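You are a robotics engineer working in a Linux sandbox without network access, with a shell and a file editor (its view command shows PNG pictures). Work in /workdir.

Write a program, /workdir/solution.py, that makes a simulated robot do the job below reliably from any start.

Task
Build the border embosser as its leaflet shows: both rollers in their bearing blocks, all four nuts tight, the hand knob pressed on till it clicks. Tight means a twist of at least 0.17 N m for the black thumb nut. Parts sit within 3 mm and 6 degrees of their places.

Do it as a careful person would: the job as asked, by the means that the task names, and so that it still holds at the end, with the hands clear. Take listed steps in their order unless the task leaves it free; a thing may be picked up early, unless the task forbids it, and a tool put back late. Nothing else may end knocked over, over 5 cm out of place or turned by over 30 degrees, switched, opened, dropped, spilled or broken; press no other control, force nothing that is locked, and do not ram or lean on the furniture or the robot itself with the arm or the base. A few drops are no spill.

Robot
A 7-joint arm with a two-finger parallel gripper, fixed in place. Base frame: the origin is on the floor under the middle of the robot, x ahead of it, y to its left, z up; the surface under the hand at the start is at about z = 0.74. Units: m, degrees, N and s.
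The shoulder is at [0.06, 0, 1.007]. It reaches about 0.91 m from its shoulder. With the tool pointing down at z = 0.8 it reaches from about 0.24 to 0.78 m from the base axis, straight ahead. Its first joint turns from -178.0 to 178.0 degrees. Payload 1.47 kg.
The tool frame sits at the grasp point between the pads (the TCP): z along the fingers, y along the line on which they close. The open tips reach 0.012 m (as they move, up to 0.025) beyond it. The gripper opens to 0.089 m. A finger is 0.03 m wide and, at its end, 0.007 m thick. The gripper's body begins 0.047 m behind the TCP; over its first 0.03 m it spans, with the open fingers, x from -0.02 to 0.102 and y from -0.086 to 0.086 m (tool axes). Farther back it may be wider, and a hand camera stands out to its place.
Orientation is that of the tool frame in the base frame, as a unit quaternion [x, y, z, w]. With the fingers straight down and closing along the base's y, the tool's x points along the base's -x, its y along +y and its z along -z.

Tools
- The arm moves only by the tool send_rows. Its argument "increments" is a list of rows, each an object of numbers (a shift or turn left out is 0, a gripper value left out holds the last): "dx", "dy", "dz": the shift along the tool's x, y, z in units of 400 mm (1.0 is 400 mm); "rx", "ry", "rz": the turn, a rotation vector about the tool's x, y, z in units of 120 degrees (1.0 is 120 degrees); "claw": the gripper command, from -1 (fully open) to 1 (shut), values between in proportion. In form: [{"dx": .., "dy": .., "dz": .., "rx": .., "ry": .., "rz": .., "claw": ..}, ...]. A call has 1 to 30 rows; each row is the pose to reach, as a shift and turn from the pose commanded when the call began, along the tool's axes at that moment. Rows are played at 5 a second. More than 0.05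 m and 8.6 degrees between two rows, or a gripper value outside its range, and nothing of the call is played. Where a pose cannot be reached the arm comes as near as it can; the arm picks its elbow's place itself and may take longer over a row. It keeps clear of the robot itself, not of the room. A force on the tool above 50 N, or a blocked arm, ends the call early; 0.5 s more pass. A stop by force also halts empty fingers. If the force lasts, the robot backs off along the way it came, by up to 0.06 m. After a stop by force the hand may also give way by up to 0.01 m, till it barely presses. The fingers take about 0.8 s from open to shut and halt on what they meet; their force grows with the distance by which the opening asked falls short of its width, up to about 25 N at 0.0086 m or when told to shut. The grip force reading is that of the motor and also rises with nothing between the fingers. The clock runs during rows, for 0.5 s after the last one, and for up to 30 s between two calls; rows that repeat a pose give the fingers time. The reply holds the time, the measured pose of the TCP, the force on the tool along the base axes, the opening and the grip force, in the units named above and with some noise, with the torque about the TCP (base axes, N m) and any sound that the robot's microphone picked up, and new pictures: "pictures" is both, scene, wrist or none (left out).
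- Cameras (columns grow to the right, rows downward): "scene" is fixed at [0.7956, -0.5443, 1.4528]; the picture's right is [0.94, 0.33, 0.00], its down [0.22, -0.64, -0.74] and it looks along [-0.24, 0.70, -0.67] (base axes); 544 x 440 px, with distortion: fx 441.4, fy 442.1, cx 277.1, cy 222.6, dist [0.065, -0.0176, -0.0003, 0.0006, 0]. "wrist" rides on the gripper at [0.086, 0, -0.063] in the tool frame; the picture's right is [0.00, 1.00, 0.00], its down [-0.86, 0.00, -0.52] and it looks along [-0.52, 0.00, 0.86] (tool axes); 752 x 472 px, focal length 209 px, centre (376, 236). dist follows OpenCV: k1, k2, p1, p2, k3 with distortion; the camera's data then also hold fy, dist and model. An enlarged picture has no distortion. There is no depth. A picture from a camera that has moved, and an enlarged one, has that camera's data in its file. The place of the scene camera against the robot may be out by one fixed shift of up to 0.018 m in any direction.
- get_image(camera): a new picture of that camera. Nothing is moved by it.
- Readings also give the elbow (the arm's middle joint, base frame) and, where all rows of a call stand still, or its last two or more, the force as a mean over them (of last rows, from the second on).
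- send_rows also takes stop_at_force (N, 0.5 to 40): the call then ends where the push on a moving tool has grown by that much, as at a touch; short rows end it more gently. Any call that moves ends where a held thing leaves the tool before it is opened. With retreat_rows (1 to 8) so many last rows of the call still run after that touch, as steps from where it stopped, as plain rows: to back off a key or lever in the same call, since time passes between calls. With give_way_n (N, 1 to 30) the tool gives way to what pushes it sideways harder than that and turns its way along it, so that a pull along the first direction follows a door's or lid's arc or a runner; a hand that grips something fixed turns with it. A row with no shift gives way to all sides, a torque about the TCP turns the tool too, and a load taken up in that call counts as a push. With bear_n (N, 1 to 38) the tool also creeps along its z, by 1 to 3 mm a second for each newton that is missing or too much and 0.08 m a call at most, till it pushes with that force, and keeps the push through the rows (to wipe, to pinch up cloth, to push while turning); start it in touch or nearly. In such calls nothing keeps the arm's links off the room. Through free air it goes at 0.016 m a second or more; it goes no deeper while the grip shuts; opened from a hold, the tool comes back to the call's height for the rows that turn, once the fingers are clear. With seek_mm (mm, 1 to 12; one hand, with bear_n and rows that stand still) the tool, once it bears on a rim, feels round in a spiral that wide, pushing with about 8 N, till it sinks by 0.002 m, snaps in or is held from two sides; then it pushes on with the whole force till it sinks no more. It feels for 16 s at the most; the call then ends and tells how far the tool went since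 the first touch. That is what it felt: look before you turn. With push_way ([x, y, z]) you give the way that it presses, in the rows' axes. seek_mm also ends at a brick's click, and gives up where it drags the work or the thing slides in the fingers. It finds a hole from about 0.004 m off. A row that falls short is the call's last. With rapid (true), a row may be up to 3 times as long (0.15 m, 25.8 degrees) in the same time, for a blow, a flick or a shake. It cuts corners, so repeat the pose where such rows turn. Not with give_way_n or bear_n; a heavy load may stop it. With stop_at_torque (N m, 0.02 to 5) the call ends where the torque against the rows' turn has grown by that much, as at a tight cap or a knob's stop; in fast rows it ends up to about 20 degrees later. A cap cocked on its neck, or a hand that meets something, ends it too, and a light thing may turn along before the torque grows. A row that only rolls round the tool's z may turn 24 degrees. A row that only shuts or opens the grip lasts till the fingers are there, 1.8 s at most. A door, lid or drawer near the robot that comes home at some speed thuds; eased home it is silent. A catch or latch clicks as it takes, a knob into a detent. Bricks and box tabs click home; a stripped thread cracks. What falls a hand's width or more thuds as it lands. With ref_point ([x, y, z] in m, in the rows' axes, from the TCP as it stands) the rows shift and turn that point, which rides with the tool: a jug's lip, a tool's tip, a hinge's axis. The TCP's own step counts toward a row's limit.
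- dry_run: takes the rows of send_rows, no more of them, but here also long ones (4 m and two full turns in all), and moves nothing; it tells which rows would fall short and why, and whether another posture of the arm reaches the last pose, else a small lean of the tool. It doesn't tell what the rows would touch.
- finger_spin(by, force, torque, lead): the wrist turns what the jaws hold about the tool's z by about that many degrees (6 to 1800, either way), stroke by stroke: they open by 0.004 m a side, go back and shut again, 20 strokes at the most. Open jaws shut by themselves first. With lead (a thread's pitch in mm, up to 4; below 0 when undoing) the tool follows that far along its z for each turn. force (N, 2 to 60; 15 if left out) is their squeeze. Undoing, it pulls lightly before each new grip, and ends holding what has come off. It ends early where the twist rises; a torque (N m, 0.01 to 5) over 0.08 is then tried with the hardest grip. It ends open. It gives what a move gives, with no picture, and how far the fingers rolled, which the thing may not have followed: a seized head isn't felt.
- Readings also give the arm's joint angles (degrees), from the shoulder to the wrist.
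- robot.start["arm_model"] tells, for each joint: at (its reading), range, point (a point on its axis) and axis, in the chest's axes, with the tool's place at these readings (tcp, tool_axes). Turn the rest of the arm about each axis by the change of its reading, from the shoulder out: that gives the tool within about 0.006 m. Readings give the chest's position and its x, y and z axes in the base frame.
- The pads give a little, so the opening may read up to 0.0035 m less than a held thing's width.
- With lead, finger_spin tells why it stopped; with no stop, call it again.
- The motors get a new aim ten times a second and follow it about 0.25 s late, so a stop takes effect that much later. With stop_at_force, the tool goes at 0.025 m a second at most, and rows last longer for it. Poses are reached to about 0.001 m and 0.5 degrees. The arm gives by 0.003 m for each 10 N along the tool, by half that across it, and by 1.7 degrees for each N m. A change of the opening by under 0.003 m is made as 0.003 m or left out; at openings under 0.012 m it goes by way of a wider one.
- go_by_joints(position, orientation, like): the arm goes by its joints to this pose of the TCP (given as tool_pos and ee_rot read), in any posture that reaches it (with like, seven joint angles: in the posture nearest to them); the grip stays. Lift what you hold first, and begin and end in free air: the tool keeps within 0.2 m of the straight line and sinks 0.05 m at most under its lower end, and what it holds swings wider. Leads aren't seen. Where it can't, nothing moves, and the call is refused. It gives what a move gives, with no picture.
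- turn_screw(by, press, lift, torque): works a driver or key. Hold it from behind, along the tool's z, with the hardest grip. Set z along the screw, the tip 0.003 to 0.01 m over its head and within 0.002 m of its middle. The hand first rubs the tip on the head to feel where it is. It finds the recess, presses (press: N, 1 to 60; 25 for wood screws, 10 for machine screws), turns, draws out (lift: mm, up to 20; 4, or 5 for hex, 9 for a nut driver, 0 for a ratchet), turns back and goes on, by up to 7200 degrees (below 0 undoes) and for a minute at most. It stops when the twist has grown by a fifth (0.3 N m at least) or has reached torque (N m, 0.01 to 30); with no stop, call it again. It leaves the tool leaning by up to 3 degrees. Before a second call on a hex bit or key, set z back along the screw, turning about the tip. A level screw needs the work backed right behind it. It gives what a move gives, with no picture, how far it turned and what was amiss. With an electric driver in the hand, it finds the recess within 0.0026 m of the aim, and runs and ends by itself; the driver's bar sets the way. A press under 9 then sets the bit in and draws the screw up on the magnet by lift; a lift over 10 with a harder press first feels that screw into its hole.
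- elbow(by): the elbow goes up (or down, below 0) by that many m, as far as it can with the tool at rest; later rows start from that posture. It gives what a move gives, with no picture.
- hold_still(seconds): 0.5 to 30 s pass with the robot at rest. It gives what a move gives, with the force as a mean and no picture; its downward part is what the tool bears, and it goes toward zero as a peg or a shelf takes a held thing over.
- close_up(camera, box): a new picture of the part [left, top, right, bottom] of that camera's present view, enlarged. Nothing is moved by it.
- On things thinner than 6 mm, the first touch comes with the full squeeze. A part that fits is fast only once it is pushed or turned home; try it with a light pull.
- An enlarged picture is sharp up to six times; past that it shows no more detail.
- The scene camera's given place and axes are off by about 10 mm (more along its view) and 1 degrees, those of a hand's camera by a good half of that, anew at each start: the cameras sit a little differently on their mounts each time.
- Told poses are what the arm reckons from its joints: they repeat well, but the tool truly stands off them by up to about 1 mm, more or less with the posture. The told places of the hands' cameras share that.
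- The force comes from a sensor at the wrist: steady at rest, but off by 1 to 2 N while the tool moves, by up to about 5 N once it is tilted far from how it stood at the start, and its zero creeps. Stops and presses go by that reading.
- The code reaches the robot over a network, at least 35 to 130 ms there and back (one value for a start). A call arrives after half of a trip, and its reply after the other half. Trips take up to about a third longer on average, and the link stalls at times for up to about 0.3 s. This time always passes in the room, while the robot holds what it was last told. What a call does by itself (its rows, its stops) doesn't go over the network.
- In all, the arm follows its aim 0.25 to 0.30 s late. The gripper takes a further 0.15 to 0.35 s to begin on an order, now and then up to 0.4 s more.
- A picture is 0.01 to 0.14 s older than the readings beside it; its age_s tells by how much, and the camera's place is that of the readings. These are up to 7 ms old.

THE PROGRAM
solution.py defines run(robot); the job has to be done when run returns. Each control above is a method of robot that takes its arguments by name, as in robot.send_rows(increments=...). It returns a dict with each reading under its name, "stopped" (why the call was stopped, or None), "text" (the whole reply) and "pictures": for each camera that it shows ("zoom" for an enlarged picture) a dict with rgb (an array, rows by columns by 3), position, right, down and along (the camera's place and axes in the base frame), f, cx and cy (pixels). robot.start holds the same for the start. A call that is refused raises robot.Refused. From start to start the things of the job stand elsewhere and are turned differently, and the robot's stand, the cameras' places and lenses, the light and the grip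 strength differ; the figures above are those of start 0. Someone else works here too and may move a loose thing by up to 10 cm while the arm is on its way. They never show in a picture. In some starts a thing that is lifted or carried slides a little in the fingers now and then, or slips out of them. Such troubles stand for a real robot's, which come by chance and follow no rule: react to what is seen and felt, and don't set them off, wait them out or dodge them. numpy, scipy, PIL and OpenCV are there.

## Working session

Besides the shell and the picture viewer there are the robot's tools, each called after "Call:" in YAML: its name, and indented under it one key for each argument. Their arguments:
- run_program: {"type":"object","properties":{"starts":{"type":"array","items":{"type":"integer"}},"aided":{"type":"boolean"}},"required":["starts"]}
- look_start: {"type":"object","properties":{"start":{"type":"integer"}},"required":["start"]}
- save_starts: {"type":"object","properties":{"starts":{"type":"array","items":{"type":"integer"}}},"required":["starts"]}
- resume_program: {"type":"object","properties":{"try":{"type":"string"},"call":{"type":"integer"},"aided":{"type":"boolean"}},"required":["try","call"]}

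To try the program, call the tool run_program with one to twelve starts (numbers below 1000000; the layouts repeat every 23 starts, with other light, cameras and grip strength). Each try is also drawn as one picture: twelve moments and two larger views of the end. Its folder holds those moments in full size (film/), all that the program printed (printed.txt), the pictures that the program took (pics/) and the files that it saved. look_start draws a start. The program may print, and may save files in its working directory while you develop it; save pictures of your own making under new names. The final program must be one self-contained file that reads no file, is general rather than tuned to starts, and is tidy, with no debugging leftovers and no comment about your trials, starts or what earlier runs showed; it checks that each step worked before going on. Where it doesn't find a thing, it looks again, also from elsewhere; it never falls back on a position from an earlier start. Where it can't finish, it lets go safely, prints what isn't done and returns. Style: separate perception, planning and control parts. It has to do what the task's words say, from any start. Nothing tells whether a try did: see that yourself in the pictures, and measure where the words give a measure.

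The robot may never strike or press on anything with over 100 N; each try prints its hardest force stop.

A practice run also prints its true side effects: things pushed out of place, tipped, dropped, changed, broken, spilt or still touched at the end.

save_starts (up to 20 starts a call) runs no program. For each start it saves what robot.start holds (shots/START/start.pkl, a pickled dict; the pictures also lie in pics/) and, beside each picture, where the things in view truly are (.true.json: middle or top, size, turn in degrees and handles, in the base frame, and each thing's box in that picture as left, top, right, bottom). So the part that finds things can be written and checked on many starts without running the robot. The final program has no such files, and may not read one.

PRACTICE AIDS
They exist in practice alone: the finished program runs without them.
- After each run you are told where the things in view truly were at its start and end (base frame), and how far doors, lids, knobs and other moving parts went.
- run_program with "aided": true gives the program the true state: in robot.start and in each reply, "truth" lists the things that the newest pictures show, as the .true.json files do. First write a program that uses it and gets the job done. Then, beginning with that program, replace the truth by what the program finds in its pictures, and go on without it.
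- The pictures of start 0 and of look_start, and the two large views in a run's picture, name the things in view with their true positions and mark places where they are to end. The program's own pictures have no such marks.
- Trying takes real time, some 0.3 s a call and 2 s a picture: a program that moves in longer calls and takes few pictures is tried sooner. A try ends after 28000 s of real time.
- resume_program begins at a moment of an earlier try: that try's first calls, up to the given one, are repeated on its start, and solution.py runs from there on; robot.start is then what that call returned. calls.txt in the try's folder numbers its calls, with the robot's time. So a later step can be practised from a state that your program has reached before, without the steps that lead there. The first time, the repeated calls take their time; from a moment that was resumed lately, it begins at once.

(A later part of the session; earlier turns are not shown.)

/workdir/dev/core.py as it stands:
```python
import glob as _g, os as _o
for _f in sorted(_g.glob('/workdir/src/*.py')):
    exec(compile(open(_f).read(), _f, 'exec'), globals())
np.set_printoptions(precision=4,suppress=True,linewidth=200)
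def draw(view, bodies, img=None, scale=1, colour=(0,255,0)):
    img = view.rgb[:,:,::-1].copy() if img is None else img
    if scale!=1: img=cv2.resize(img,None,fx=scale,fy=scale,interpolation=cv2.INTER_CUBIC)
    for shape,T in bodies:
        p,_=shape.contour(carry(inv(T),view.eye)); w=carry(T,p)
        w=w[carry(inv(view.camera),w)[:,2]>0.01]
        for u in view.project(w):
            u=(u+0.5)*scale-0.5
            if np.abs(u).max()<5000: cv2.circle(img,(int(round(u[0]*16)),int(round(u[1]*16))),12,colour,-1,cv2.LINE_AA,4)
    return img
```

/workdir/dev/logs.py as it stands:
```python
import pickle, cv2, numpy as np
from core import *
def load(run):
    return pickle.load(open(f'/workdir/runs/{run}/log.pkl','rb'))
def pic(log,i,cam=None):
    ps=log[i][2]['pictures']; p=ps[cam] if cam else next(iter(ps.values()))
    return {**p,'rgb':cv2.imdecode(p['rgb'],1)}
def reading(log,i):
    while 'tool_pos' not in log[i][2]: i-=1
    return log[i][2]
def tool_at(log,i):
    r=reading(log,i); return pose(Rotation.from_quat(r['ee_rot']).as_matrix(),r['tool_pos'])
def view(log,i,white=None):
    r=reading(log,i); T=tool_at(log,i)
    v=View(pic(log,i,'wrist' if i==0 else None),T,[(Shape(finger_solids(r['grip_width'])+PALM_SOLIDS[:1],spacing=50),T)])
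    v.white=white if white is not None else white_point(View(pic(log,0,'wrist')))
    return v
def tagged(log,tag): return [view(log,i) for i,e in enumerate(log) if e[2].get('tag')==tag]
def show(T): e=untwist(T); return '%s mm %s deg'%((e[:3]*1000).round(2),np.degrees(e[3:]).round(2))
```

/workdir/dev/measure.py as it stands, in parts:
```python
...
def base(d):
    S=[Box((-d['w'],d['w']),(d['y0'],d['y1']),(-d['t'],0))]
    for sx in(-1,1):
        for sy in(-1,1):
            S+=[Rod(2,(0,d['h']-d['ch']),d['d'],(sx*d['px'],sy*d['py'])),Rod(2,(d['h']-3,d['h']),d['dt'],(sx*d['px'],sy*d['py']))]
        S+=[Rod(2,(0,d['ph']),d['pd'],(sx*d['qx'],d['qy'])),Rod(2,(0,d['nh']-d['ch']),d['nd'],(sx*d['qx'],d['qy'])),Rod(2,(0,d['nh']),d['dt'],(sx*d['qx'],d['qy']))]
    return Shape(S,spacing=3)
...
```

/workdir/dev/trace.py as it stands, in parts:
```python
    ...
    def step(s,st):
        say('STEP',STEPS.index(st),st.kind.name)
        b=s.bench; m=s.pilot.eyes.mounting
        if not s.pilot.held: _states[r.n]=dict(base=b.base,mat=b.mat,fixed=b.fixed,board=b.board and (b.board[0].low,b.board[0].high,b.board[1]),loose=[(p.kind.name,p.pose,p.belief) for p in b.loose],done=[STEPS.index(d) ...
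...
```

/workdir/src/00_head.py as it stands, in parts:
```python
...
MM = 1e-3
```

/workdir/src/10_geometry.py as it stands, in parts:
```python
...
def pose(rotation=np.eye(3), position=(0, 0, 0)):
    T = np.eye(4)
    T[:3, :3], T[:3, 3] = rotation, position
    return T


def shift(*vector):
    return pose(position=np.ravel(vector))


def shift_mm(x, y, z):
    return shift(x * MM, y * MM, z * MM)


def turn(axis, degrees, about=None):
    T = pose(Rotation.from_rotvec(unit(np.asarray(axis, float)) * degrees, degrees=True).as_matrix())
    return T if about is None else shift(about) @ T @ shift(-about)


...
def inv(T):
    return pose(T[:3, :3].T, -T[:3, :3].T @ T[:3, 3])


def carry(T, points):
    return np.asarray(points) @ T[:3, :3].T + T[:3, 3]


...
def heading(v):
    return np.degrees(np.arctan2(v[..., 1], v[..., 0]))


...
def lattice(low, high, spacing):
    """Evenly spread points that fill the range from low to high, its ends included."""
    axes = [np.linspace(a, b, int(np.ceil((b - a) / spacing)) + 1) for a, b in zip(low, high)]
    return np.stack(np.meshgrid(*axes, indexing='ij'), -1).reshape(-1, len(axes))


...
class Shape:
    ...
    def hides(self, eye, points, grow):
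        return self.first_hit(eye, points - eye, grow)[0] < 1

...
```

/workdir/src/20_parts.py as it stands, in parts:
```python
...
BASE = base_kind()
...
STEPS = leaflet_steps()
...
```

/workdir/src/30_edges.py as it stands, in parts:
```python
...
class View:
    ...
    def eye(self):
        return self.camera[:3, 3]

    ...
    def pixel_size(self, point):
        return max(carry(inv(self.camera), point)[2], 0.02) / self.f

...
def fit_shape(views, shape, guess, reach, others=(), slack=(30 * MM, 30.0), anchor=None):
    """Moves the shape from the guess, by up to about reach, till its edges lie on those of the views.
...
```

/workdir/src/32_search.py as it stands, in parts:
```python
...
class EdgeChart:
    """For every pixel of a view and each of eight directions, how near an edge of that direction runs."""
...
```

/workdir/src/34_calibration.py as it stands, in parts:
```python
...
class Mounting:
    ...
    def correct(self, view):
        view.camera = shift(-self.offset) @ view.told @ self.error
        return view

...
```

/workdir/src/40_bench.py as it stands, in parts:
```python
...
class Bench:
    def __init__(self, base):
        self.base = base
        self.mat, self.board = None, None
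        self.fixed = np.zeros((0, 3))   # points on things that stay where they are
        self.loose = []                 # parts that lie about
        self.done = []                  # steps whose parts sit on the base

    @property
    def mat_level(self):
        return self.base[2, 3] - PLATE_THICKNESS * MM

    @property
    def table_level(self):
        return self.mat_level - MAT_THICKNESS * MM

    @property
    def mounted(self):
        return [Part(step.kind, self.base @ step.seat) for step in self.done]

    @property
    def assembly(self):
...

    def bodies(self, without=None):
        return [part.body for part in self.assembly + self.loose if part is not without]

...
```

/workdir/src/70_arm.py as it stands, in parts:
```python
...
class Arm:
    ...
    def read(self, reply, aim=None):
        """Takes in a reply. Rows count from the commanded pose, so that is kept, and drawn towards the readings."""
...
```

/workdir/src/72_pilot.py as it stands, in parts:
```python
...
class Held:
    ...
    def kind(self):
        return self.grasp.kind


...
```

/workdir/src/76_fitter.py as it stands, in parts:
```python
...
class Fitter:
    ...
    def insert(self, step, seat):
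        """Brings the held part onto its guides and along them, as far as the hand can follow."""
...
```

View /workdir/view/a.png

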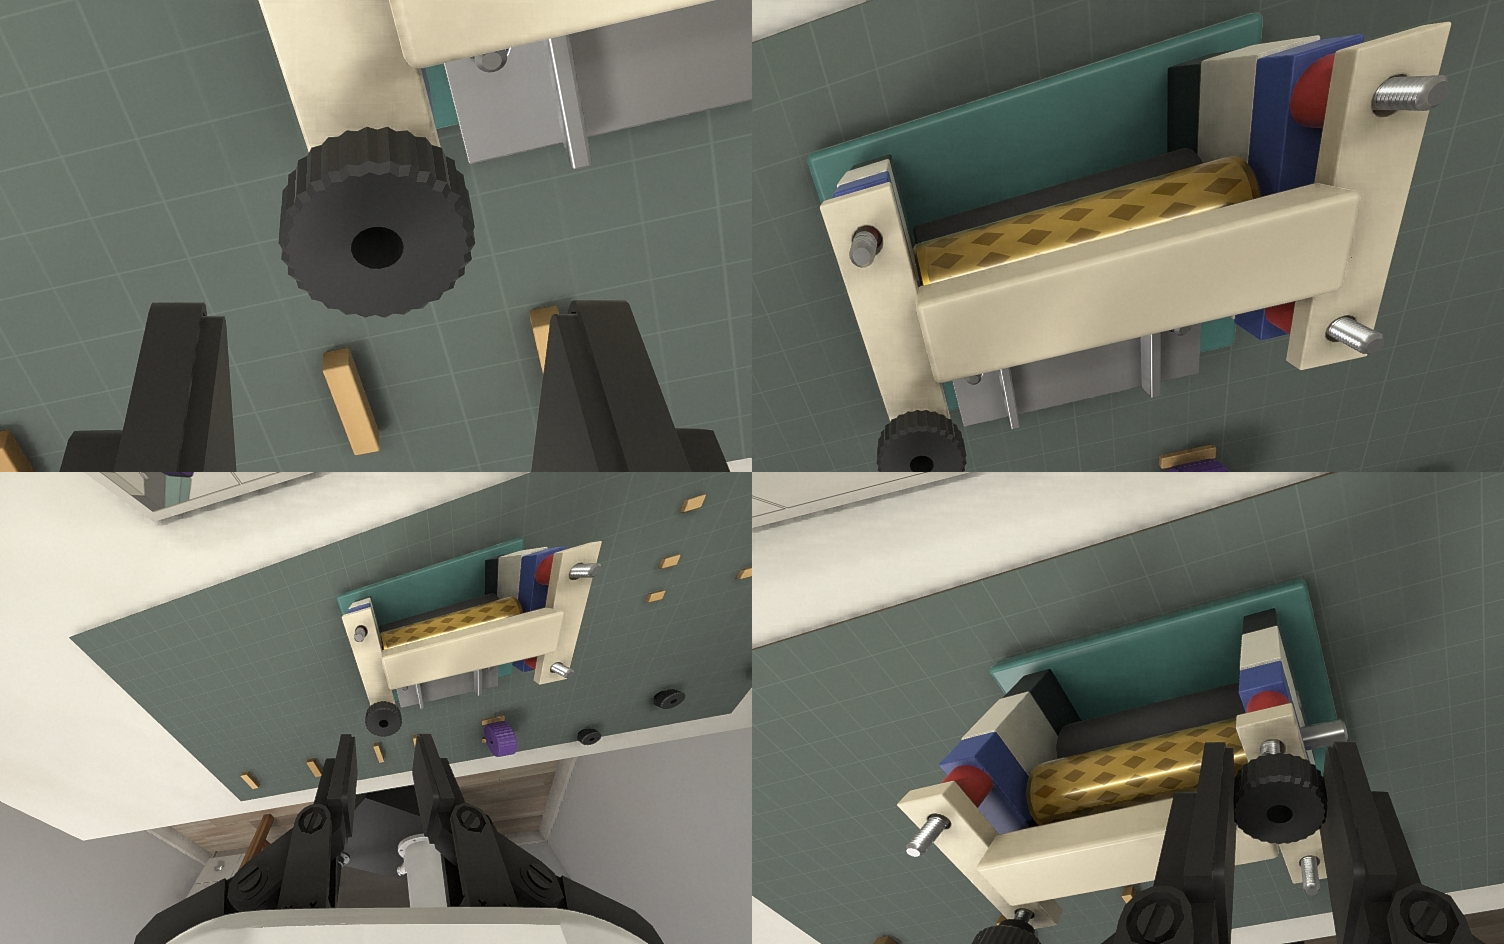

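```bash
cd /workdir; cat src/32_search.py src/34_calibration.py | head -220
```

```text
# ======================================================================================
# Perception, part 2: finding parts by their paint and outline
# ======================================================================================
PAINTS = {  # ranges of hue, saturation and brightness, the last against the table's
    'red': ((-25, 20), (0.4, 1), (0.1, 9)), 'gold': ((26, 62), (0.4, 1), (0.1, 9)),
    'wood': ((18, 48), (0.25, 0.7), (0.35, 9)), 'teal': ((145, 200), (0.2, 1), (0.1, 9)),
    'blue': ((200, 250), (0.3, 1), (0.1, 9)), 'purple': ((250, 305), (0.25, 1), (0.1, 9)),
    'black': ((0, 360), (0, 0.4), (0, 0.55)), 'white': ((0, 360), (0, 0.35), (0.42, 9)),
    'silver': ((0, 360), (0, 0.25), (0.33, 9)), 'table': ((0, 360), (0, 0.25), (0.62, 9)),
    'mat': ((85, 185), (0.07, 0.2), (0.12, 0.65))}


def white_point(view):
    """The colour of the light, taken from the bright parts of a wide picture."""
    pixels = view.rgb.reshape(-1, 3).astype(np.float32)
    pixels = pixels[pixels.max(1) < 250]
    return np.median(pixels[pixels.sum(1) >= np.percentile(pixels.sum(1), 75)], axis=0)


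@functools.lru_cache(maxsize=32)
def paint_mask(view, paint):
    hue, saturation, value = cv2.split(view.colours)
    (first, last), (palest, purest), (darkest, brightest) = PAINTS[paint]
    mask = (((hue - first) % 360 <= last - first) & (saturation >= palest) & (saturation <= purest)
            & (value >= darkest) & (value <= brightest))
    return mask if paint == 'mat' else mask & ~paint_mask(view, 'mat')


def paint_share(view, kind, T, others=()):
    """How many points on the part's painted faces show in the view, and how many of them in its paint."""
    points = kind.shape.skin[::max(1, len(kind.shape.skin) // 150)]
    points = kind.shape.centre + (points - kind.shape.centre) * 0.9
    eye = carry(inv(T), view.eye)
    along, painted = kind.shape.first_hit(eye, points - eye)
    hits = carry(T, (eye + (points - eye) * np.minimum(along, 9)[:, None])[painted & (along < 9)])
    u, v = view.project(hits[view.inside(view.project(hits)) & view.unscreened(hits, others)]).round().astype(int).T
    return len(u), paint_mask(view, kind.paint)[v, u].sum()


class EdgeChart:
    """For every pixel of a view and each of eight directions, how near an edge of that direction runs."""
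    DIRECTIONS = 8

    def __init__(self, view, pixel_size, tolerance):
        self.view, self.scale = view, min(1.0, 2.5 * pixel_size / tolerance)
        tones = cv2.resize(view.tones, None, fx=self.scale, fy=self.scale, interpolation=cv2.INTER_AREA)
        gx, gy = (cv2.Scharr(tones, cv2.CV_32F, k, 1 - k) / 32 for k in (1, 0))
        xx, xy, yy = (gx * gx).mean(2), (gx * gy).mean(2), (gy * gy).mean(2)
        power, across = np.hypot(xx - yy, 2 * xy), 0.5 * np.arctan2(2 * xy, xx - yy)
        strength = power / (power + 0.05 ** 2)
        width = 2 * int(round(0.6 * tolerance * self.scale / pixel_size)) + 1
        disc = cv2.getStructuringElement(cv2.MORPH_ELLIPSE, (width, width))
        layers = [strength * np.sin(across - k * np.pi / self.DIRECTIONS) ** 16 for k in range(self.DIRECTIONS)]
        near = np.array([cv2.GaussianBlur(cv2.dilate(layer, disc), (0, 0), 0.8) for layer in layers])
        self.layers = near - 0.5 * np.roll(near, self.DIRECTIONS // 2, axis=0)
        self.layers[:, [0, -1], :] = self.layers[:, :, [0, -1]] = 0.1

    def scores(self, places, points, tangents):
        """The mean nearness of edges to the points (with their tangents) when they are shifted to each place."""
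        view, (_, rows, columns) = self.view, self.layers.shape
        anchor = points + places.mean(0)
        along = view.project(anchor + MM * tangents) - view.project(anchor)
        layer = np.round(np.arctan2(along[:, 1], along[:, 0]) * self.DIRECTIONS / np.pi).astype(int) % self.DIRECTIONS
        a, b = carry(inv(view.camera), places).astype(np.float32), (points @ view.camera[:3, :3]).astype(np.float32)
        zoom = np.float32(view.f * self.scale) / np.maximum(a[:, 2:] + b[:, 2], 0.01)
        u, v = (np.clip((a[:, k:k + 1] + b[:, k]) * zoom + np.float32((view.middle[k] + 0.5) * self.scale), 0, size - 1)
                .astype(np.int32) for k, size in enumerate((columns, rows)))
        return self.layers.ravel()[(layer * rows + v) * columns + u].mean(1)


@functools.lru_cache(maxsize=None)
def rest_poses(kind, rest, tolerance):
    """The different ways to turn a part that has its rest-th direction up, standing at the origin."""
    up = kind.rests[rest]
    if kind.axis is not None and abs(kind.axis @ up) > 0.99:
        return [kind.resting(up, 0, np.zeros(3))]
    alike = kind.apart(kind.resting(up, 0, np.zeros(3)), kind.resting(up, 180, np.zeros(3)))[1] < 1
    step = min(20.0, np.degrees(1.5 * tolerance / kind.shape.radius))
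    return [kind.resting(up, yaw, np.zeros(3)) for yaw in np.arange(0, 180 if alike else 360, step)]


@functools.lru_cache(maxsize=None)
def sketch(shape, direction):
    """A sparse contour of the shape as it shows from a direction, given as three whole numbers."""
    points, tangents = shape.contour(shape.centre + 0.35 * unit(np.array(direction) + 0.01))
    chosen = np.linspace(0, len(points) - 1, min(len(points), 80)).astype(int)
    return points[chosen], tangents[chosen]


def propose(view, kind, rests, level, allowed, count, tolerance=2.5 * MM):
    """The best (score, pose) pairs for a part lying at that level, in places (n x 3) that allowed lets through."""
    corners = view.on_level(lattice((0, 0), view.size - 1, 1e4), level)
    low, high = (np.clip(bound[:2], view.eye[:2] - 0.7, view.eye[:2] + 0.7) for bound in (corners.min(0), corners.max(0)))
    places = np.c_[(flat := lattice(low, high, tolerance)), np.full(len(flat), level)]
    middles = places + Z * min(kind.shape.high - kind.shape.low) / 2
    keep = view.inside(view.project(middles)) & allowed(places)
    places, middles = places[keep], middles[keep]
    if not len(places):
        return []
    pixel_size = view.pixel_size(middles.mean(0))
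    painted = cv2.blur(paint_mask(view, kind.paint).astype(np.float32), (int(12 * MM / pixel_size) | 1,) * 2)
    chart = EdgeChart(view, pixel_size, tolerance)
    window = (int(1.2 * kind.shape.radius * chart.scale / pixel_size) | 1,) * 2
    busy = cv2.blur((chart.layers.max(0) > 0.45).astype(np.float32), window)
    u, v = view.project(middles).astype(int).T
    keep = (painted[v, u] > 0.45) & (busy[(v * chart.scale).astype(int), (u * chart.scale).astype(int)] > 0.05)
    places = places[keep][view.unscreened(middles[keep])]
    cells = np.unique(np.floor(places[:, :2] / 0.1), axis=0, return_inverse=True)[1].ravel()
    found = []
    for cell in np.unique(cells):
        here = places[cells == cell]
        for T in (T for rest in rests for T in rest_poses(kind, rest, tolerance)):
            towards_eye = T[:3, :3].T @ unit(view.eye - here.mean(0))
            points, tangents = sketch(kind.shape, tuple(np.round(5 * towards_eye).astype(int)))
            points, tangents = carry(T, points), tangents @ T[:3, :3].T
            likely = here[np.argsort(-chart.scores(here, points[::4], tangents[::4]))[:100]]
            scores = chart.scores(likely, points, tangents)
            for _ in range(min(count, 4)):
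                best = scores.argmax()
                found.append((scores[best], shift(likely[best]) @ T))
                scores = np.where(np.linalg.norm(likely - likely[best], axis=1) < 12 * MM, -1, scores)
    return leading(kind, found, count)


def leading(kind, guesses, count):
    """Of (score, pose) pairs, those for the count best places: at each the best, and other turns that come near it."""
    groups = []
    for score, T in sorted(guesses, key=lambda guess: -guess[0])[:100 * count]:
        group = next((g for g in groups if np.linalg.norm(kind.middle(T) - kind.middle(g[0][1])) < 14 * MM), None)
        if group is None:
            groups.append([(score, T)])
        elif len(group) < 3 and score > 0.82 * group[0][0] and all(kind.apart(T, other)[1] > 35 for _, other in group):
            group.append((score, T))
    return [guess for group in groups[:count] for guess in group]
# ======================================================================================
# Perception, part 3: how the camera sits on the hand, and where the leaflet stands
# ======================================================================================
@dataclass
class Mounting:
    told: np.ndarray                                               # the reported camera in the tool frame
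    error: np.ndarray = field(default_factory=lambda: np.eye(4))   # the true camera in the reported one's frame
    offset: np.ndarray = field(default_factory=lambda: np.zeros(3))  # of camera reports against tool readings

    def camera_at(self, tool):
        return tool @ self.told @ self.error

    def correct(self, view):
        view.camera = shift(-self.offset) @ view.told @ self.error
        return view

    def calibrate(self, views, fits, height):
        """Finds the mounting from fits of one level thing, at that height, seen with the hand turned in several ways.

        Returns the thing's pose.
        """
        def place(x):
            return shift(x[6], x[7], height) @ turn(Z, x[8]) @ twist(np.r_[0, 0, 0, x[9:], 0])

        def misfit(x):
            misses = [weight @ untwist(inv(place(x)) @ shift(-self.offset) @ view.told @ twist(x[:6]) @ seen)
                      for view, seen, weight in zip(views, seen_from_camera, weights)]
            return np.concatenate(misses + [x[:3] / (6 * MM), x[3:6] / np.radians(0.7), x[9:] / np.radians(0.15)])

        design = np.vstack([np.c_[v.tool[:3, :3], np.eye(3, 2)] for v in views])
        solution = np.linalg.lstsq(design, np.concatenate([v.told[:3, 3] - v.tool[:3, 3] for v in views]))[0]
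        self.told = pose(mean_rotation([inv(v.tool) @ v.told for v in views]), solution[:3])
        self.offset = np.r_[solution[3:], 0]
        seen_from_camera = [inv(view.camera) @ fit.pose for view, fit in zip(views, fits)]
        arm_spread = np.diag([0.4 * MM] * 3 + [np.radians(0.05)] * 3) ** 2
        weights = [np.linalg.inv(np.linalg.cholesky(fit.spread + arm_spread)) for fit in fits]
        first = fits[0].pose
        guess = np.r_[np.zeros(6), first[:2, 3], heading(first[:3, 0]), 0, 0]
        x = least_squares(misfit, guess, loss='soft_l1', f_scale=2).x
        self.error = twist(x[:6])
        return place(x)


def triangulate_features(first, second):
    """Points in space for the printed detail that both views show."""
    sift = cv2.SIFT_create(contrastThreshold=0.015)
    (keys_a, codes_a), (keys_b, codes_b) = (sift.detectAndCompute(v.rgb, None) for v in (first, second))
    if min(len(keys_a), len(keys_b)) < 10:
        return np.zeros((0, 3))
    pairs = [m for m, n in cv2.BFMatcher().knnMatch(codes_a, codes_b, k=2) if m.distance < 0.8 * n.distance]
    a = unit(first.rays(np.reshape([keys_a[m.queryIdx].pt for m in pairs], (-1, 2))))
    b = unit(second.rays(np.reshape([keys_b[m.trainIdx].pt for m in pairs], (-1, 2))))
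    normal, baseline = np.cross(a, b), second.eye - first.eye
    depth = (np.cross(baseline, b) * normal).sum(1) / ((normal ** 2).sum(1) + 1e-12)
    meet = (np.abs(unit(normal) @ baseline) < 4 * MM) & (depth > 0.15) & (depth < 1.0)
    return (first.eye + a * depth[:, None])[meet]


def find_board(points, table):
    """The upright, printed board among the points, as (shape, pose), or None."""
    points = points[points[:, 2] > table + 0.025]
    if len(points) < 25:
        return None
    trios = points[np.random.default_rng(0).integers(len(points), size=(400, 3))]
    normals = unit(np.cross(trios[:, 1] - trios[:, 0], trios[:, 2] - trios[:, 0]))
    near = np.abs(np.einsum('tpk,tk->tp', points - trios[:, :1], normals)) < 5 * MM
    upright = (np.abs(normals[:, 2]) < 0.9) & (np.linalg.norm(normals, axis=1) > 0.5)
    points = points[near[(near.sum(1) * upright).argmax()]]
    points = points[(np.linalg.norm(points - points[:, None], axis=2) < 0.08).sum(1) > 3]
    if len(points) < 20:
        return None
    groups = connected_components(np.linalg.norm(points - points[:, None], axis=2) < 0.1)[1]
    points = points[groups == np.bincount(groups).argmax()]
    normal = np.linalg.svd(points - points.mean(0), full_matrices=False)[2][2]
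    normal = normal * np.sign(normal[2])
    along = unit(np.cross(Z, normal))
    T = pose(np.array([along, np.cross(normal, along), normal]).T, points.mean(0))
    low, high = np.percentile(carry(inv(T), points), [1, 99], axis=0) / MM
    foot, border = (table - T[2, 3]) / T[2, 1] / MM, 35
    return Shape([Box((low[0] - border, high[0] + border), (foot, high[1] + border), (-3, 2))], spacing=50), T
```

```bash
cd /workdir; cat src/50_kinematics.py src/55_planning.py src/57_grasping.py
```

```text
# ======================================================================================
# Planning, part 1: what the arm can reach
# ======================================================================================
TOOL_DOWN = pose(np.diag([-1.0, 1.0, -1.0]))


def tool_pose(position, facing, approach=-Z):
    """The tool pointing along approach, with its camera looking towards the heading facing."""
    return shift(position) @ swing(-Z, approach) @ turn(Z, facing) @ TOOL_DOWN


def facing_of(T):
    """The heading that tool_pose takes for this pose (or for each of a stack of poses)."""
    x, z = T[..., :3, 0], T[..., :3, 2]
    return heading(-x - z * x[..., 2:] / (1.000001 - z[..., 2:]))


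def straight(start, end, most_shift, most_turn):
    """Evenly spaced poses after start, up to end."""
    distance, angle = gap(start, end)
    count = int(max(1, np.ceil(distance / most_shift), np.ceil(angle / most_turn)))
    return [start @ twist(untwist(inv(start) @ end) * k / count) for k in range(1, count + 1)]


def viewpoint(mount, eye, facing, lean):
    """The tool pose that has the camera at eye. lean tips the fingers towards the camera's side."""
    T = turn(Z, facing) @ turn(Y, lean) @ TOOL_DOWN
    return shift(eye - (T @ mount)[:3, 3]) @ T


class Kinematics:
    ROLL_LIMIT, LEAN_LIMIT = 140.0, 72.0

    def __init__(self, start):
        model, chest = start['arm_model'], np.array(start['chest position'])
        self.home, self.limits = np.array(model['at']), np.array(model['range'])
        self.points, self.axes = np.array(model['point']) + chest, unit(np.array(model['axis']))
        self.tool = pose(Rotation.from_matrix(np.array(model['tool_axes']).T).as_matrix(), model['tcp'] + chest)
        self.shoulder, elbow, wrist = self.points[[1, 3, 5]]
        self.span = np.linalg.norm(elbow - self.shoulder) + np.linalg.norm(wrist - elbow)
        in_tool = carry(inv(self.tool), wrist)
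        self.wrist_back, self.wrist_aside = -in_tool[2], np.hypot(*in_tool[:2])

    def bearing(self, T):
        return heading(T[..., :3, 3] - self.shoulder)

    def roll(self, T):
        """About the angle of the last joint for this pose, with the elbow up."""
        return wrap(self.bearing(T) - facing_of(T) - 180)

    def spare_reach(self, T):
        """How much farther the arm could stretch at this pose."""
        x, y, z = np.einsum('...ji,...j->i...', T[..., :3, :3], self.shoulder - T[..., :3, 3])
        return self.span - np.hypot(np.hypot(x, y) - self.wrist_aside, z + self.wrist_back)

    def strain(self, T):
        """How awkward the pose (or each of a stack of poses) is for the arm; inf where it is out of reach."""
        lean = np.degrees(np.arccos(np.clip(-T[..., 2, 2], -1, 1)))
        roll, spare = np.abs(self.roll(T)), self.spare_reach(T)
        strain = 0.5 * lean + 0.04 * roll + 0.3 * np.maximum(roll - 105, 0) + 0.4 * np.maximum(45 - spare / MM, 0)
        return np.where((lean < self.LEAN_LIMIT) & (roll < self.ROLL_LIMIT) & (spare > 8 * MM), strain, np.inf)

    def forward(self, joints):
        """The tool's pose, and the Jacobian of its shift and turn in the base frame."""
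        turns = Rotation.from_rotvec(self.axes * (joints - self.home)[:, None], degrees=True).as_matrix()
        T, points, axes = np.eye(4), [], []
        for R, point, axis in zip(turns, self.points, self.axes):
            points.append(carry(T, point))
            axes.append(T[:3, :3] @ axis)
            T = T @ pose(R, point - R @ point)
        T = T @ self.tool
        return T, np.c_[np.cross(axes, T[:3, 3] - np.array(points)), axes].T

    def solve(self, T):
        """Joint angles for the pose with the elbow up, or None."""
        joints = np.array([self.bearing(T), 20, 0, 100, 0, 70, self.roll(T)])
        ease = np.array([1, 1, 0.3, 1, 1, 1, 1])
        for _ in range(40):
            now, jacobian = self.forward(joints)
            miss = np.r_[T[:3, 3] - now[:3, 3], Rotation.from_matrix(T[:3, :3] @ now[:3, :3].T).as_rotvec()]
            if np.abs(miss).max() < 2e-4:
                return joints
            step = np.degrees(ease * (jacobian.T @ np.linalg.solve((jacobian * ease) @ jacobian.T + 1e-5 * np.eye(6), miss)))
            joints = joints + step * min(1, 20 / np.abs(step).max())
        return None

    def reaches(self, T):
        joints = self.solve(T) if np.isfinite(self.strain(T)) else None
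        return (joints is not None and (joints > self.limits[:, 0] + 10).all()
                and (joints < self.limits[:, 1] - 10).all() and joints[5] > 8)

    def crossing(self, start, end, most_shift, most_turn):
        """Poses from start to end, eased at both, that roll the wrist through its middle and not past its stops."""
        def between(k):
            position = start[:3, 3] * (1 - k) + end[:3, 3] * k
            roll = self.roll(start) * (1 - k) + self.roll(end) * k
            return tool_pose(position, self.bearing(shift(position)) - roll - 180, start[:3, 2] * (1 - k) + end[:3, 2] * k)

        for count in itertools.count(1):
            k = np.arange(count + 1) / count
            path = [between(s) for s in 0.5 * k + 0.5 * k * k * (3 - 2 * k)]
            steps = np.array([gap(a, b) for a, b in zip(path, path[1:])])
            if steps[:, 0].max() < most_shift and steps[:, 1].max() < most_turn:
                return path[1:]
# ======================================================================================
# Planning, part 2: keeping clear
# ======================================================================================
@functools.lru_cache(maxsize=256)
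def hand_body(opening, shut=None):
    """The hand as boxes (n x 2 x 3) in the tool frame; with shut, all that it sweeps on closing that far."""
    wide, narrow = (np.array([(s.low, s.high) for s in finger_solids(width) + PALM_SOLIDS + CAMERA_SOLIDS])
                    for width in (opening, opening if shut is None else shut))
    return np.stack([np.minimum(wide, narrow)[:, 0], np.maximum(wide, narrow)[:, 1]], axis=1)


def extents(body, direction):
    """How far the boxes reach against and along a direction."""
    ends = body * direction
    return ends.min(1).sum(1).min(), ends.max(1).sum(1).max()


@dataclass
class Obstacles:
    """Points on all that the hand has to miss, over a level floor."""
    points: np.ndarray
    floor: float = -np.inf

    def shortfall(self, body, T, margin, way=-Z):
        """How far before T the body, coming along way, would get within margin of something (0 or less: it doesn't)."""
        lowest = T[2, 3] + extents(body, T[2, :3])[0]
        under_floor = self.floor + max(min(margin, MM), margin - 2 * MM) - lowest
        points, ray = carry(inv(T), self.points[self.points[:, 2] > lowest - 0.03 - margin]), T[:3, :3].T @ way
        for across in swing(Z, ray)[:3, :2].T:
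            low, high = extents(body, across)
            points = points[np.abs(points @ across - (low + high) / 2) < (high - low) / 2 + 2 * margin]
        ray = np.where(np.abs(ray) < 1e-9, 1e-9, ray)
        a, b = (body[:, 0] - margin - points[:, None]) / ray, (body[:, 1] + margin - points[:, None]) / ray
        first, last = np.maximum(a, b).min(2), np.minimum(a, b).max(2)
        return max(first[first > last].max(initial=-0.03), under_floor / max(-way[2], 0.01))


def plan_route(kinematics, obstacles, body, start, end):
    """Poses from start to end, a row apart: up, over all that is in the way, and down."""
    across = [start] + kinematics.crossing(start, end, 0.04, 7.5)
    heights = np.array([T[2, 3] + obstacles.shortfall(body, T, 0.018) for T in across])
    heights[[0, -1]] = np.maximum(heights[[0, -1]], [start[2, 3], end[2, 3]])
    heights = np.maximum(heights, np.maximum(np.r_[heights[1:], 0], np.r_[0, heights[:-1]]))
    heights = np.maximum(heights, min(start[2, 3], end[2, 3]))
    rows_apart = np.abs(np.subtract.outer(*[np.arange(len(across))] * 2))
    heights = (heights - 0.022 * rows_apart).max(1)
    across = [shift(0, 0, height - T[2, 3]) @ T for height, T in zip(heights, across)]
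    rise = straight(start, across[0], 0.025, 7.5) if across[0][2, 3] > start[2, 3] + MM else []
    return rise + across[1:] + straight(across[-1], end, 0.025, 7.5) + [end]


def plan_vantage(kinematics, obstacles, mount, eye, facing=None):
    """A free pose in reach that has the camera looking down from as near to eye as can be, or None."""
    outward = carry(turn(Z, kinematics.bearing(shift(eye))), X)
    facings = [heading(-outward)] if facing is None else [facing, heading(-outward)]
    for pull, rise, facing in sorted(itertools.product(np.arange(-0.12, 0.31, 0.03), (0, 0.05, 0.1), facings),
                                     key=lambda option: abs(option[0]) + 1.5 * option[1]):
        T = viewpoint(mount, eye - pull * outward + rise * Z, facing, 25)
        if kinematics.reaches(T) and obstacles.shortfall(hand_body(FULL_OPENING), T, 0.025) <= 0:
            return T
    return None
# ======================================================================================
# Planning, part 3: how to take a part so that it can also be put where it belongs
# ======================================================================================
STAND_OFF = 40 * MM
PAD_SPOTS = [(0, 8, 0), (0, 5, 4), (0, 3, 10), (-8, 8, 6), (8, 8, 6), (-8, 5, 10), (8, 5, 10),
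             (-11, 8, 14), (11, 8, 14), (-11, 3, 20), (11, 3, 20)]  # mm off the pad's middle, mm from its tip, cost
CLEARANCES = [(6, 3, 0), (4, 1.5, 12), (3, 0.3, 30)]                # mm beside the part, mm to other things, cost
RELEASE_GAP = 3.5 * MM


@dataclass(eq=False)
class Grasp:
    """The tool's pose in the frame of a part that it holds."""
    kind: Kind
    tool: np.ndarray
    width: float
    cost: float

    def opening(self, gap):
        return min(self.width + 2 * gap, FULL_OPENING)

    def clears_part(self):
        body = hand_body(self.opening(6 * MM), self.width + 3 * MM)
        return Obstacles(self.kind.shape.skin).shortfall(body, self.tool, 1.2 * MM, self.tool[:3, 2]) <= 0


@functools.lru_cache(maxsize=None)
def grasps_of(kind):
    grasps = []
    for hold, side, lean in itertools.product(kind.holds, SIDES, range(-180, 180, 10)):
        y, z = side * hold.across, carry(turn(hold.across, lean), -Z)
        at_hold = pose(np.array([np.cross(y, z), y, z]).T, hold.point)
        grasps += [Grasp(kind, at_hold @ shift(-aside * MM, 0, depth * MM - fingertip_reach(hold.width)),
                         hold.width, hold.cost + cost) for aside, depth, cost in PAD_SPOTS]
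    return grasps


@dataclass
class Goal:
    """Poses that would all do for a part, the way in which it comes to them, and how far short it may be let go."""
    poses: list
    way: np.ndarray
    fall: float

    def fall_from(self, obstacles, grasp, tool):
        """How far short of the tool pose the hand has to let go, and what that costs; inf where it is too far."""
        body = hand_body(grasp.opening(RELEASE_GAP), grasp.width)
        for margin, cost in ((3 * MM, 0), (1.5 * MM, 15)):
            fall = max(0.0, obstacles.shortfall(body, tool, margin, self.way))
            if fall <= self.fall:
                return fall, cost + 0.6 * fall / MM
        return np.inf, np.inf


@dataclass
class Transfer:
    """A way to move a part from where it lies (start) to a goal (end), with one grasp."""
    grasp: Grasp
    start: np.ndarray
    opening: float
    end: np.ndarray
    cost: float


def room_to_pick(obstacles, grasp, tool):
    """The opening with which the hand gets to the tool pose, and what that costs; inf where it does not."""
    for gap, margin, cost in CLEARANCES:
        body = hand_body(grasp.opening(gap * MM), grasp.width)
        if (obstacles.shortfall(body, tool, margin * MM, tool[:3, 2]) <= 0
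                and obstacles.shortfall(body, tool @ shift(-STAND_OFF * Z), margin * MM) <= 0):
            return grasp.opening(gap * MM), cost
    return None, np.inf


def plan_transfer(kinematics, obstacles, part, goal):
    """The easiest transfer of the part to the goal, or None."""
    def cheapest(poses, strains, grasp, budget, room):
        best = (None, None, np.inf)
        for k in np.argsort(strains):
            if strains[k] >= min(budget, best[2]):
                break
            detail, cost = room(obstacles, grasp, poses[k] @ grasp.tool)
            if strains[k] + cost < best[2] and kinematics.reaches(poses[k] @ grasp.tool):
                best = (poses[k], detail, strains[k] + cost)
        return best

    grasps = grasps_of(part.kind)
    tools, costs = np.array([g.tool for g in grasps]), np.array([g.cost for g in grasps])
    starts, ends = part.pose @ np.array(part.kind.equivalents(15)), np.array(goal.poses)
    at_start, at_end = (kinematics.strain(poses @ tools[:, None]) for poses in (starts, ends))
    least = costs + at_start.min(1) + at_end.min(1)
    best, limit = None, np.inf
    for k in np.argsort(least):
        grasp = grasps[k]
        if least[k] >= limit:
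            break
        if grasp.clears_part:
            start, opening, pick = cheapest(starts, at_start[k], grasp, limit - grasp.cost - at_end[k].min(), room_to_pick)
            end, _, place = cheapest(ends, at_end[k], grasp, limit - grasp.cost - pick if start is not None else 0,
                                     goal.fall_from)
            if grasp.cost + pick + place < limit:
                best = Transfer(grasp, start, opening, end, grasp.cost + pick + place)
                limit = best.cost - 1
    return best
```

```bash
cd /workdir; python3 - <<'E'
import re
def sub(f,a,b,n=1):
    s=open(f).read(); assert s.count(a)>=1,(f,a); open(f,'w').write(s.replace(a,b,n))
s=open('src/10_geometry.py').read()
s+='''

class Group:
    """Bodies (shape, pose) that move as one and can be fitted like a single shape."""

    def __init__(self, bodies, rough):
        self.bodies, self.centre, self.rough = bodies, bodies[0][0].centre, rough * MM

    def contour(self, eye):
        contours = [(*shape.contour(carry(inv(T), eye)), T) for shape, T in self.bodies]
        points = np.vstack([carry(T, p) for p, _, T in contours])
        tangents = np.vstack([t @ T[:3, :3].T for _, t, T in contours])
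        hidden = [shape.hides(carry(inv(T), eye), carry(inv(T), points), -0.12 * MM) for shape, T in self.bodies]
        shows = ~np.any(hidden, axis=0)
        return points[shows], tangents[shows]
'''
open('src/10_geometry.py','w').write(s)
sub('src/32_search.py','''def leading(kind''','''def scan(view, shape, T, within, swivel, tolerance=2.5 * MM):
    """Where the upright shape shows best, up to that far from T and turned by up to swivel degrees."""
    places = T[:3, 3] + lattice((-within, -within, 0), (within, within, 0), tolerance)
    chart = EdgeChart(view, view.pixel_size(T[:3, 3]), tolerance)
    points, tangents = shape.contour(carry(inv(T), view.eye))
    chosen = np.linspace(0, len(points) - 1, 200).astype(int)
    found = []
    for yaw in np.arange(-swivel, swivel + 1, 2):
        R = (turn(Z, yaw) @ T)[:3, :3]
        p, t = points[chosen] @ R.T, tangents[chosen] @ R.T
        likely = places[np.argsort(-chart.scores(places, p[::5], t[::5]))[:100]]
        scores = chart.scores(likely, p, t)
        found.append((scores.max(), pose(R, likely[scores.argmax()])))
    return max(found, key=lambda guess: guess[0])[1]


def leading(kind''')
sub('src/40_bench.py','''    def bodies(self''','''    @property
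    def built(self):
        """The base with all that is mounted on it, as one shape in the base's frame."""
        return Group([(BASE.shape, np.eye(4))] + [(step.kind.shape, step.seat) for step in self.done], 0.35)

    def bodies(self''')
E
cat > /tmp/a.py <<'E'
import sys,time; sys.path.insert(0,'/workdir/dev')
from logs import *
log=load('012_start5'); st=pickle.load(open('/workdir/runs/012_start5/states.pkl','rb'))
print(list(st))
s=st[319]; m=Mounting(*s['mount'])
keys=sorted(st)
for i in [j for j,e in enumerate(log) if e[0]=='close_up' and j>30]:
    k=max(x for x in keys if x<i); s=st[k]
    if i not in (85,88,89,90,91,212,213,214,215,305,306,307,317,318,319,326,327,328,340,341,342,355,356,375,376): continue
    b=Bench(st[319]['base']); b.done=[STEPS[j] for j in s['done']]
    v=m.correct(view(log,i,s['white']))
    t=time.time()
    lv=shift(b.base[:3,3])@turn(Z,heading(b.base[:3,0]))
    f=fit_shape([v],b.built,lv,3*MM,(),((4*MM,4*MM,MM),(0.3,0.3,3))); t1=time.time()-t
    others=[p.body for p in b.mounted]
    g=fit_shape([v],BASE.shape,f.pose,1*MM,others,((.5*MM,.5*MM,.5*MM),(0.2,0.2,.3)))
    h=fit_shape([v],BASE.shape,lv,3*MM,others,((4*MM,4*MM,MM),(0.3,0.3,3)))
    print(i,len(b.done),'grp %.2f %.2f'%(f.support,f.share),show(inv(lv)@f.pose),'| fine %.2f'%g.support,show(inv(lv)@g.pose),'| old %.2f'%h.support,'%.1fs'%t1)
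    if i in (342,376):
        for d in ((0.06,0.05,20),(-0.08,0.02,-25)):
            t=time.time(); T0=shift(d[0],d[1],0)@lv@turn(Z,d[2]); T=scan(v,b.built,T0,0.12,40)
            f=fit_shape([v],b.built,T,5*MM,(),((8*MM,8*MM,MM),(0.3,0.3,5)))
            print('   scan',show(inv(lv)@T),show(inv(lv)@f.pose),f.support,time.time()-t)
        f=fit_shape([v],b.built,shift_mm(15,20,0)@lv,3*MM,(),((4*MM,4*MM,MM),(0.3,0.3,3))); print('  wrong',f.support)
    if i==341:
        f=fit_shape([v],b.built,shift_mm(15,10,0)@lv,3*MM,(),((4*MM,4*MM,MM),(0.3,0.3,3))); print('  wrong',f.support)
        f=fit_shape([v],b.built,lv@shift_mm(12,0,0),3*MM,(),((4*MM,4*MM,MM),(0.3,0.3,3))); print('  wrong',f.support)
        cv2.imwrite('/workdir/view/a.png',draw(v,[(b.built,g.pose)],scale=2))
E
python3 /tmp/a.py
```

```text
[29, 50, 69, 91, 115, 136, 155, 175, 194, 215, 234, 255, 274, 297, 319, 342, 376, 380]
90 2 grp 0.79 0.80 [-0.74  0.08  0.19] mm [ 0.01 -0.03  0.08] deg | fine 0.77 [-0.68  0.11  0.15] mm [ 0.02 -0.07  0.04] deg | old 0.77 0.1s
91 2 grp 0.74 0.90 [-0.71  0.06  0.15] mm [ 0.03 -0.03  0.1 ] deg | fine 0.70 [-0.68  0.08  0.1 ] mm [ 0.04 -0.04  0.07] deg | old 0.69 0.1s
214 8 grp 0.77 0.62 [-0.43  0.46 -0.17] mm [ 0.09 -0.04  0.14] deg | fine 0.62 [-0.28  0.43 -0.05] mm [ 0.12 -0.12  0.1 ] deg | old 0.65 0.1s
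215 8 grp 0.79 0.97 [-0.47  0.24 -0.35] mm [ 0.   -0.08  0.07] deg | fine 0.68 [-0.51 -0.02 -0.12] mm [-0.12 -0.07  0.01] deg | old 0.68 0.1s
306 13 grp 0.39 0.63 [-0.84 -0.14  0.09] mm [ 0.   -0.06  0.09] deg | fine 0.28 [-0.7  -0.25  0.07] mm [ 0.14 -0.18  0.04] deg | old 0.27 0.1s
307 13 grp 0.43 0.75 [-0.89 -0.09 -0.07] mm [-0.04 -0.03  0.05] deg | fine 0.37 [-0.97 -0.17 -0.26] mm [ 0.04 -0.13  0.  ] deg | old 0.45 0.1s
318 13 grp 0.57 0.77 [-0.86 -0.03  0.03] mm [ 0.03 -0.05  0.1 ] deg | fine 0.69 [-0.7  -0.03 -0.1 ] mm [ 0.04 -0.16  0.08] deg | old 0.69 0.1s
319 13 grp 0.57 0.83 [-0.89 -0.06 -0.03] mm [ 0.02 -0.    0.06] deg | fine 0.64 [-0.95 -0.07 -0.16] mm [ 0.03 -0.02  0.06] deg | old 0.70 0.1s
327 14 grp 0.77 0.08 [-0.34  0.06  0.14] mm [-0.05 -0.12 -0.09] deg | fine 0.53 [-0.52 -0.01  0.43] mm [-0.02 -0.11 -0.09] deg | old 0.45 0.1s
328 14 grp 0.76 0.96 [-0.68 -0.13 -0.08] mm [ 0.01  0.08 -0.21] deg | fine 0.64 [-0.97 -0.43  0.06] mm [-0.17  0.05  0.01] deg | old 0.65 0.1s
340 14 grp 0.68 0.16 [-0.32  0.02 -0.08] mm [-0.1   0.05 -0.13] deg | fine 0.25 [-0.47 -0.15 -0.08] mm [-0.05  0.08 -0.2 ] deg | old 0.37 0.1s
341 14 grp 0.75 0.96 [-0.46 -0.14 -0.23] mm [-0.02  0.09 -0.14] deg | fine 0.59 [-0.75 -0.45 -0.11] mm [-0.2   0.05  0.05] deg | old 0.60 0.1s
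  wrong 0.1544718924933479
  wrong 0.4099992722225002
342 14 grp 0.72 0.96 [-0.47  0.14 -0.01] mm [ 0.06  0.07 -0.08] deg | fine 0.59 [-0.71  0.09  0.06] mm [0.1  0.07 0.05] deg | old 0.61 0.1s
   scan [0. 0. 0.] mm [0. 0. 0.] deg [-0.47  0.14 -0.01] mm [ 0.06  0.07 -0.08] deg 0.7174071156648821 0.5667135715484619
   scan [0. 0. 0.] mm [ 0.  0. -1.] deg [-0.47  0.14 -0.01] mm [ 0.06  0.07 -0.08] deg 0.716869078960616 0.6460230350494385
  wrong 0.21944596740550368
355 14 grp 0.71 0.88 [-0.28  0.23 -0.36] mm [ 0.07 -0.03 -0.07] deg | fine 0.52 [ 0.03  0.8  -0.  ] mm [ 0.27 -0.21  0.  ] deg | old 0.59 0.1s
356 14 grp 0.69 0.89 [-0.33  0.16 -0.27] mm [ 0.07  0.02 -0.1 ] deg | fine 0.44 [-0.23  0.39 -0.07] mm [ 0.17  0.   -0.14] deg | old 0.46 0.1s
375 14 grp 0.74 0.97 [-0.53 -0.3  -0.44] mm [ 0.08 -0.04  0.  ] deg | fine 0.52 [-0.73  0.1  -0.3 ] mm [ 0.22 -0.04  0.05] deg | old 0.64 0.1s
376 14 grp 0.74 0.97 [-0.37 -0.1  -0.14] mm [ 0.03  0.02 -0.01] deg | fine 0.58 [-0.16  0.26 -0.08] mm [ 0.04 -0.    0.06] deg | old 0.62 0.1s
   scan [0. 0. 0.] mm [0. 0. 0.] deg [-0.37 -0.1  -0.14] mm [ 0.03  0.02 -0.02] deg 0.739489787064207 0.6342184543609619
   scan [0. 0. 0.] mm [0. 0. 1.] deg [-0.38 -0.1  -0.14] mm [ 0.03  0.02 -0.01] deg 0.7397173609208378 0.6037378311157227
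  wrong 0.3667568771912063
```

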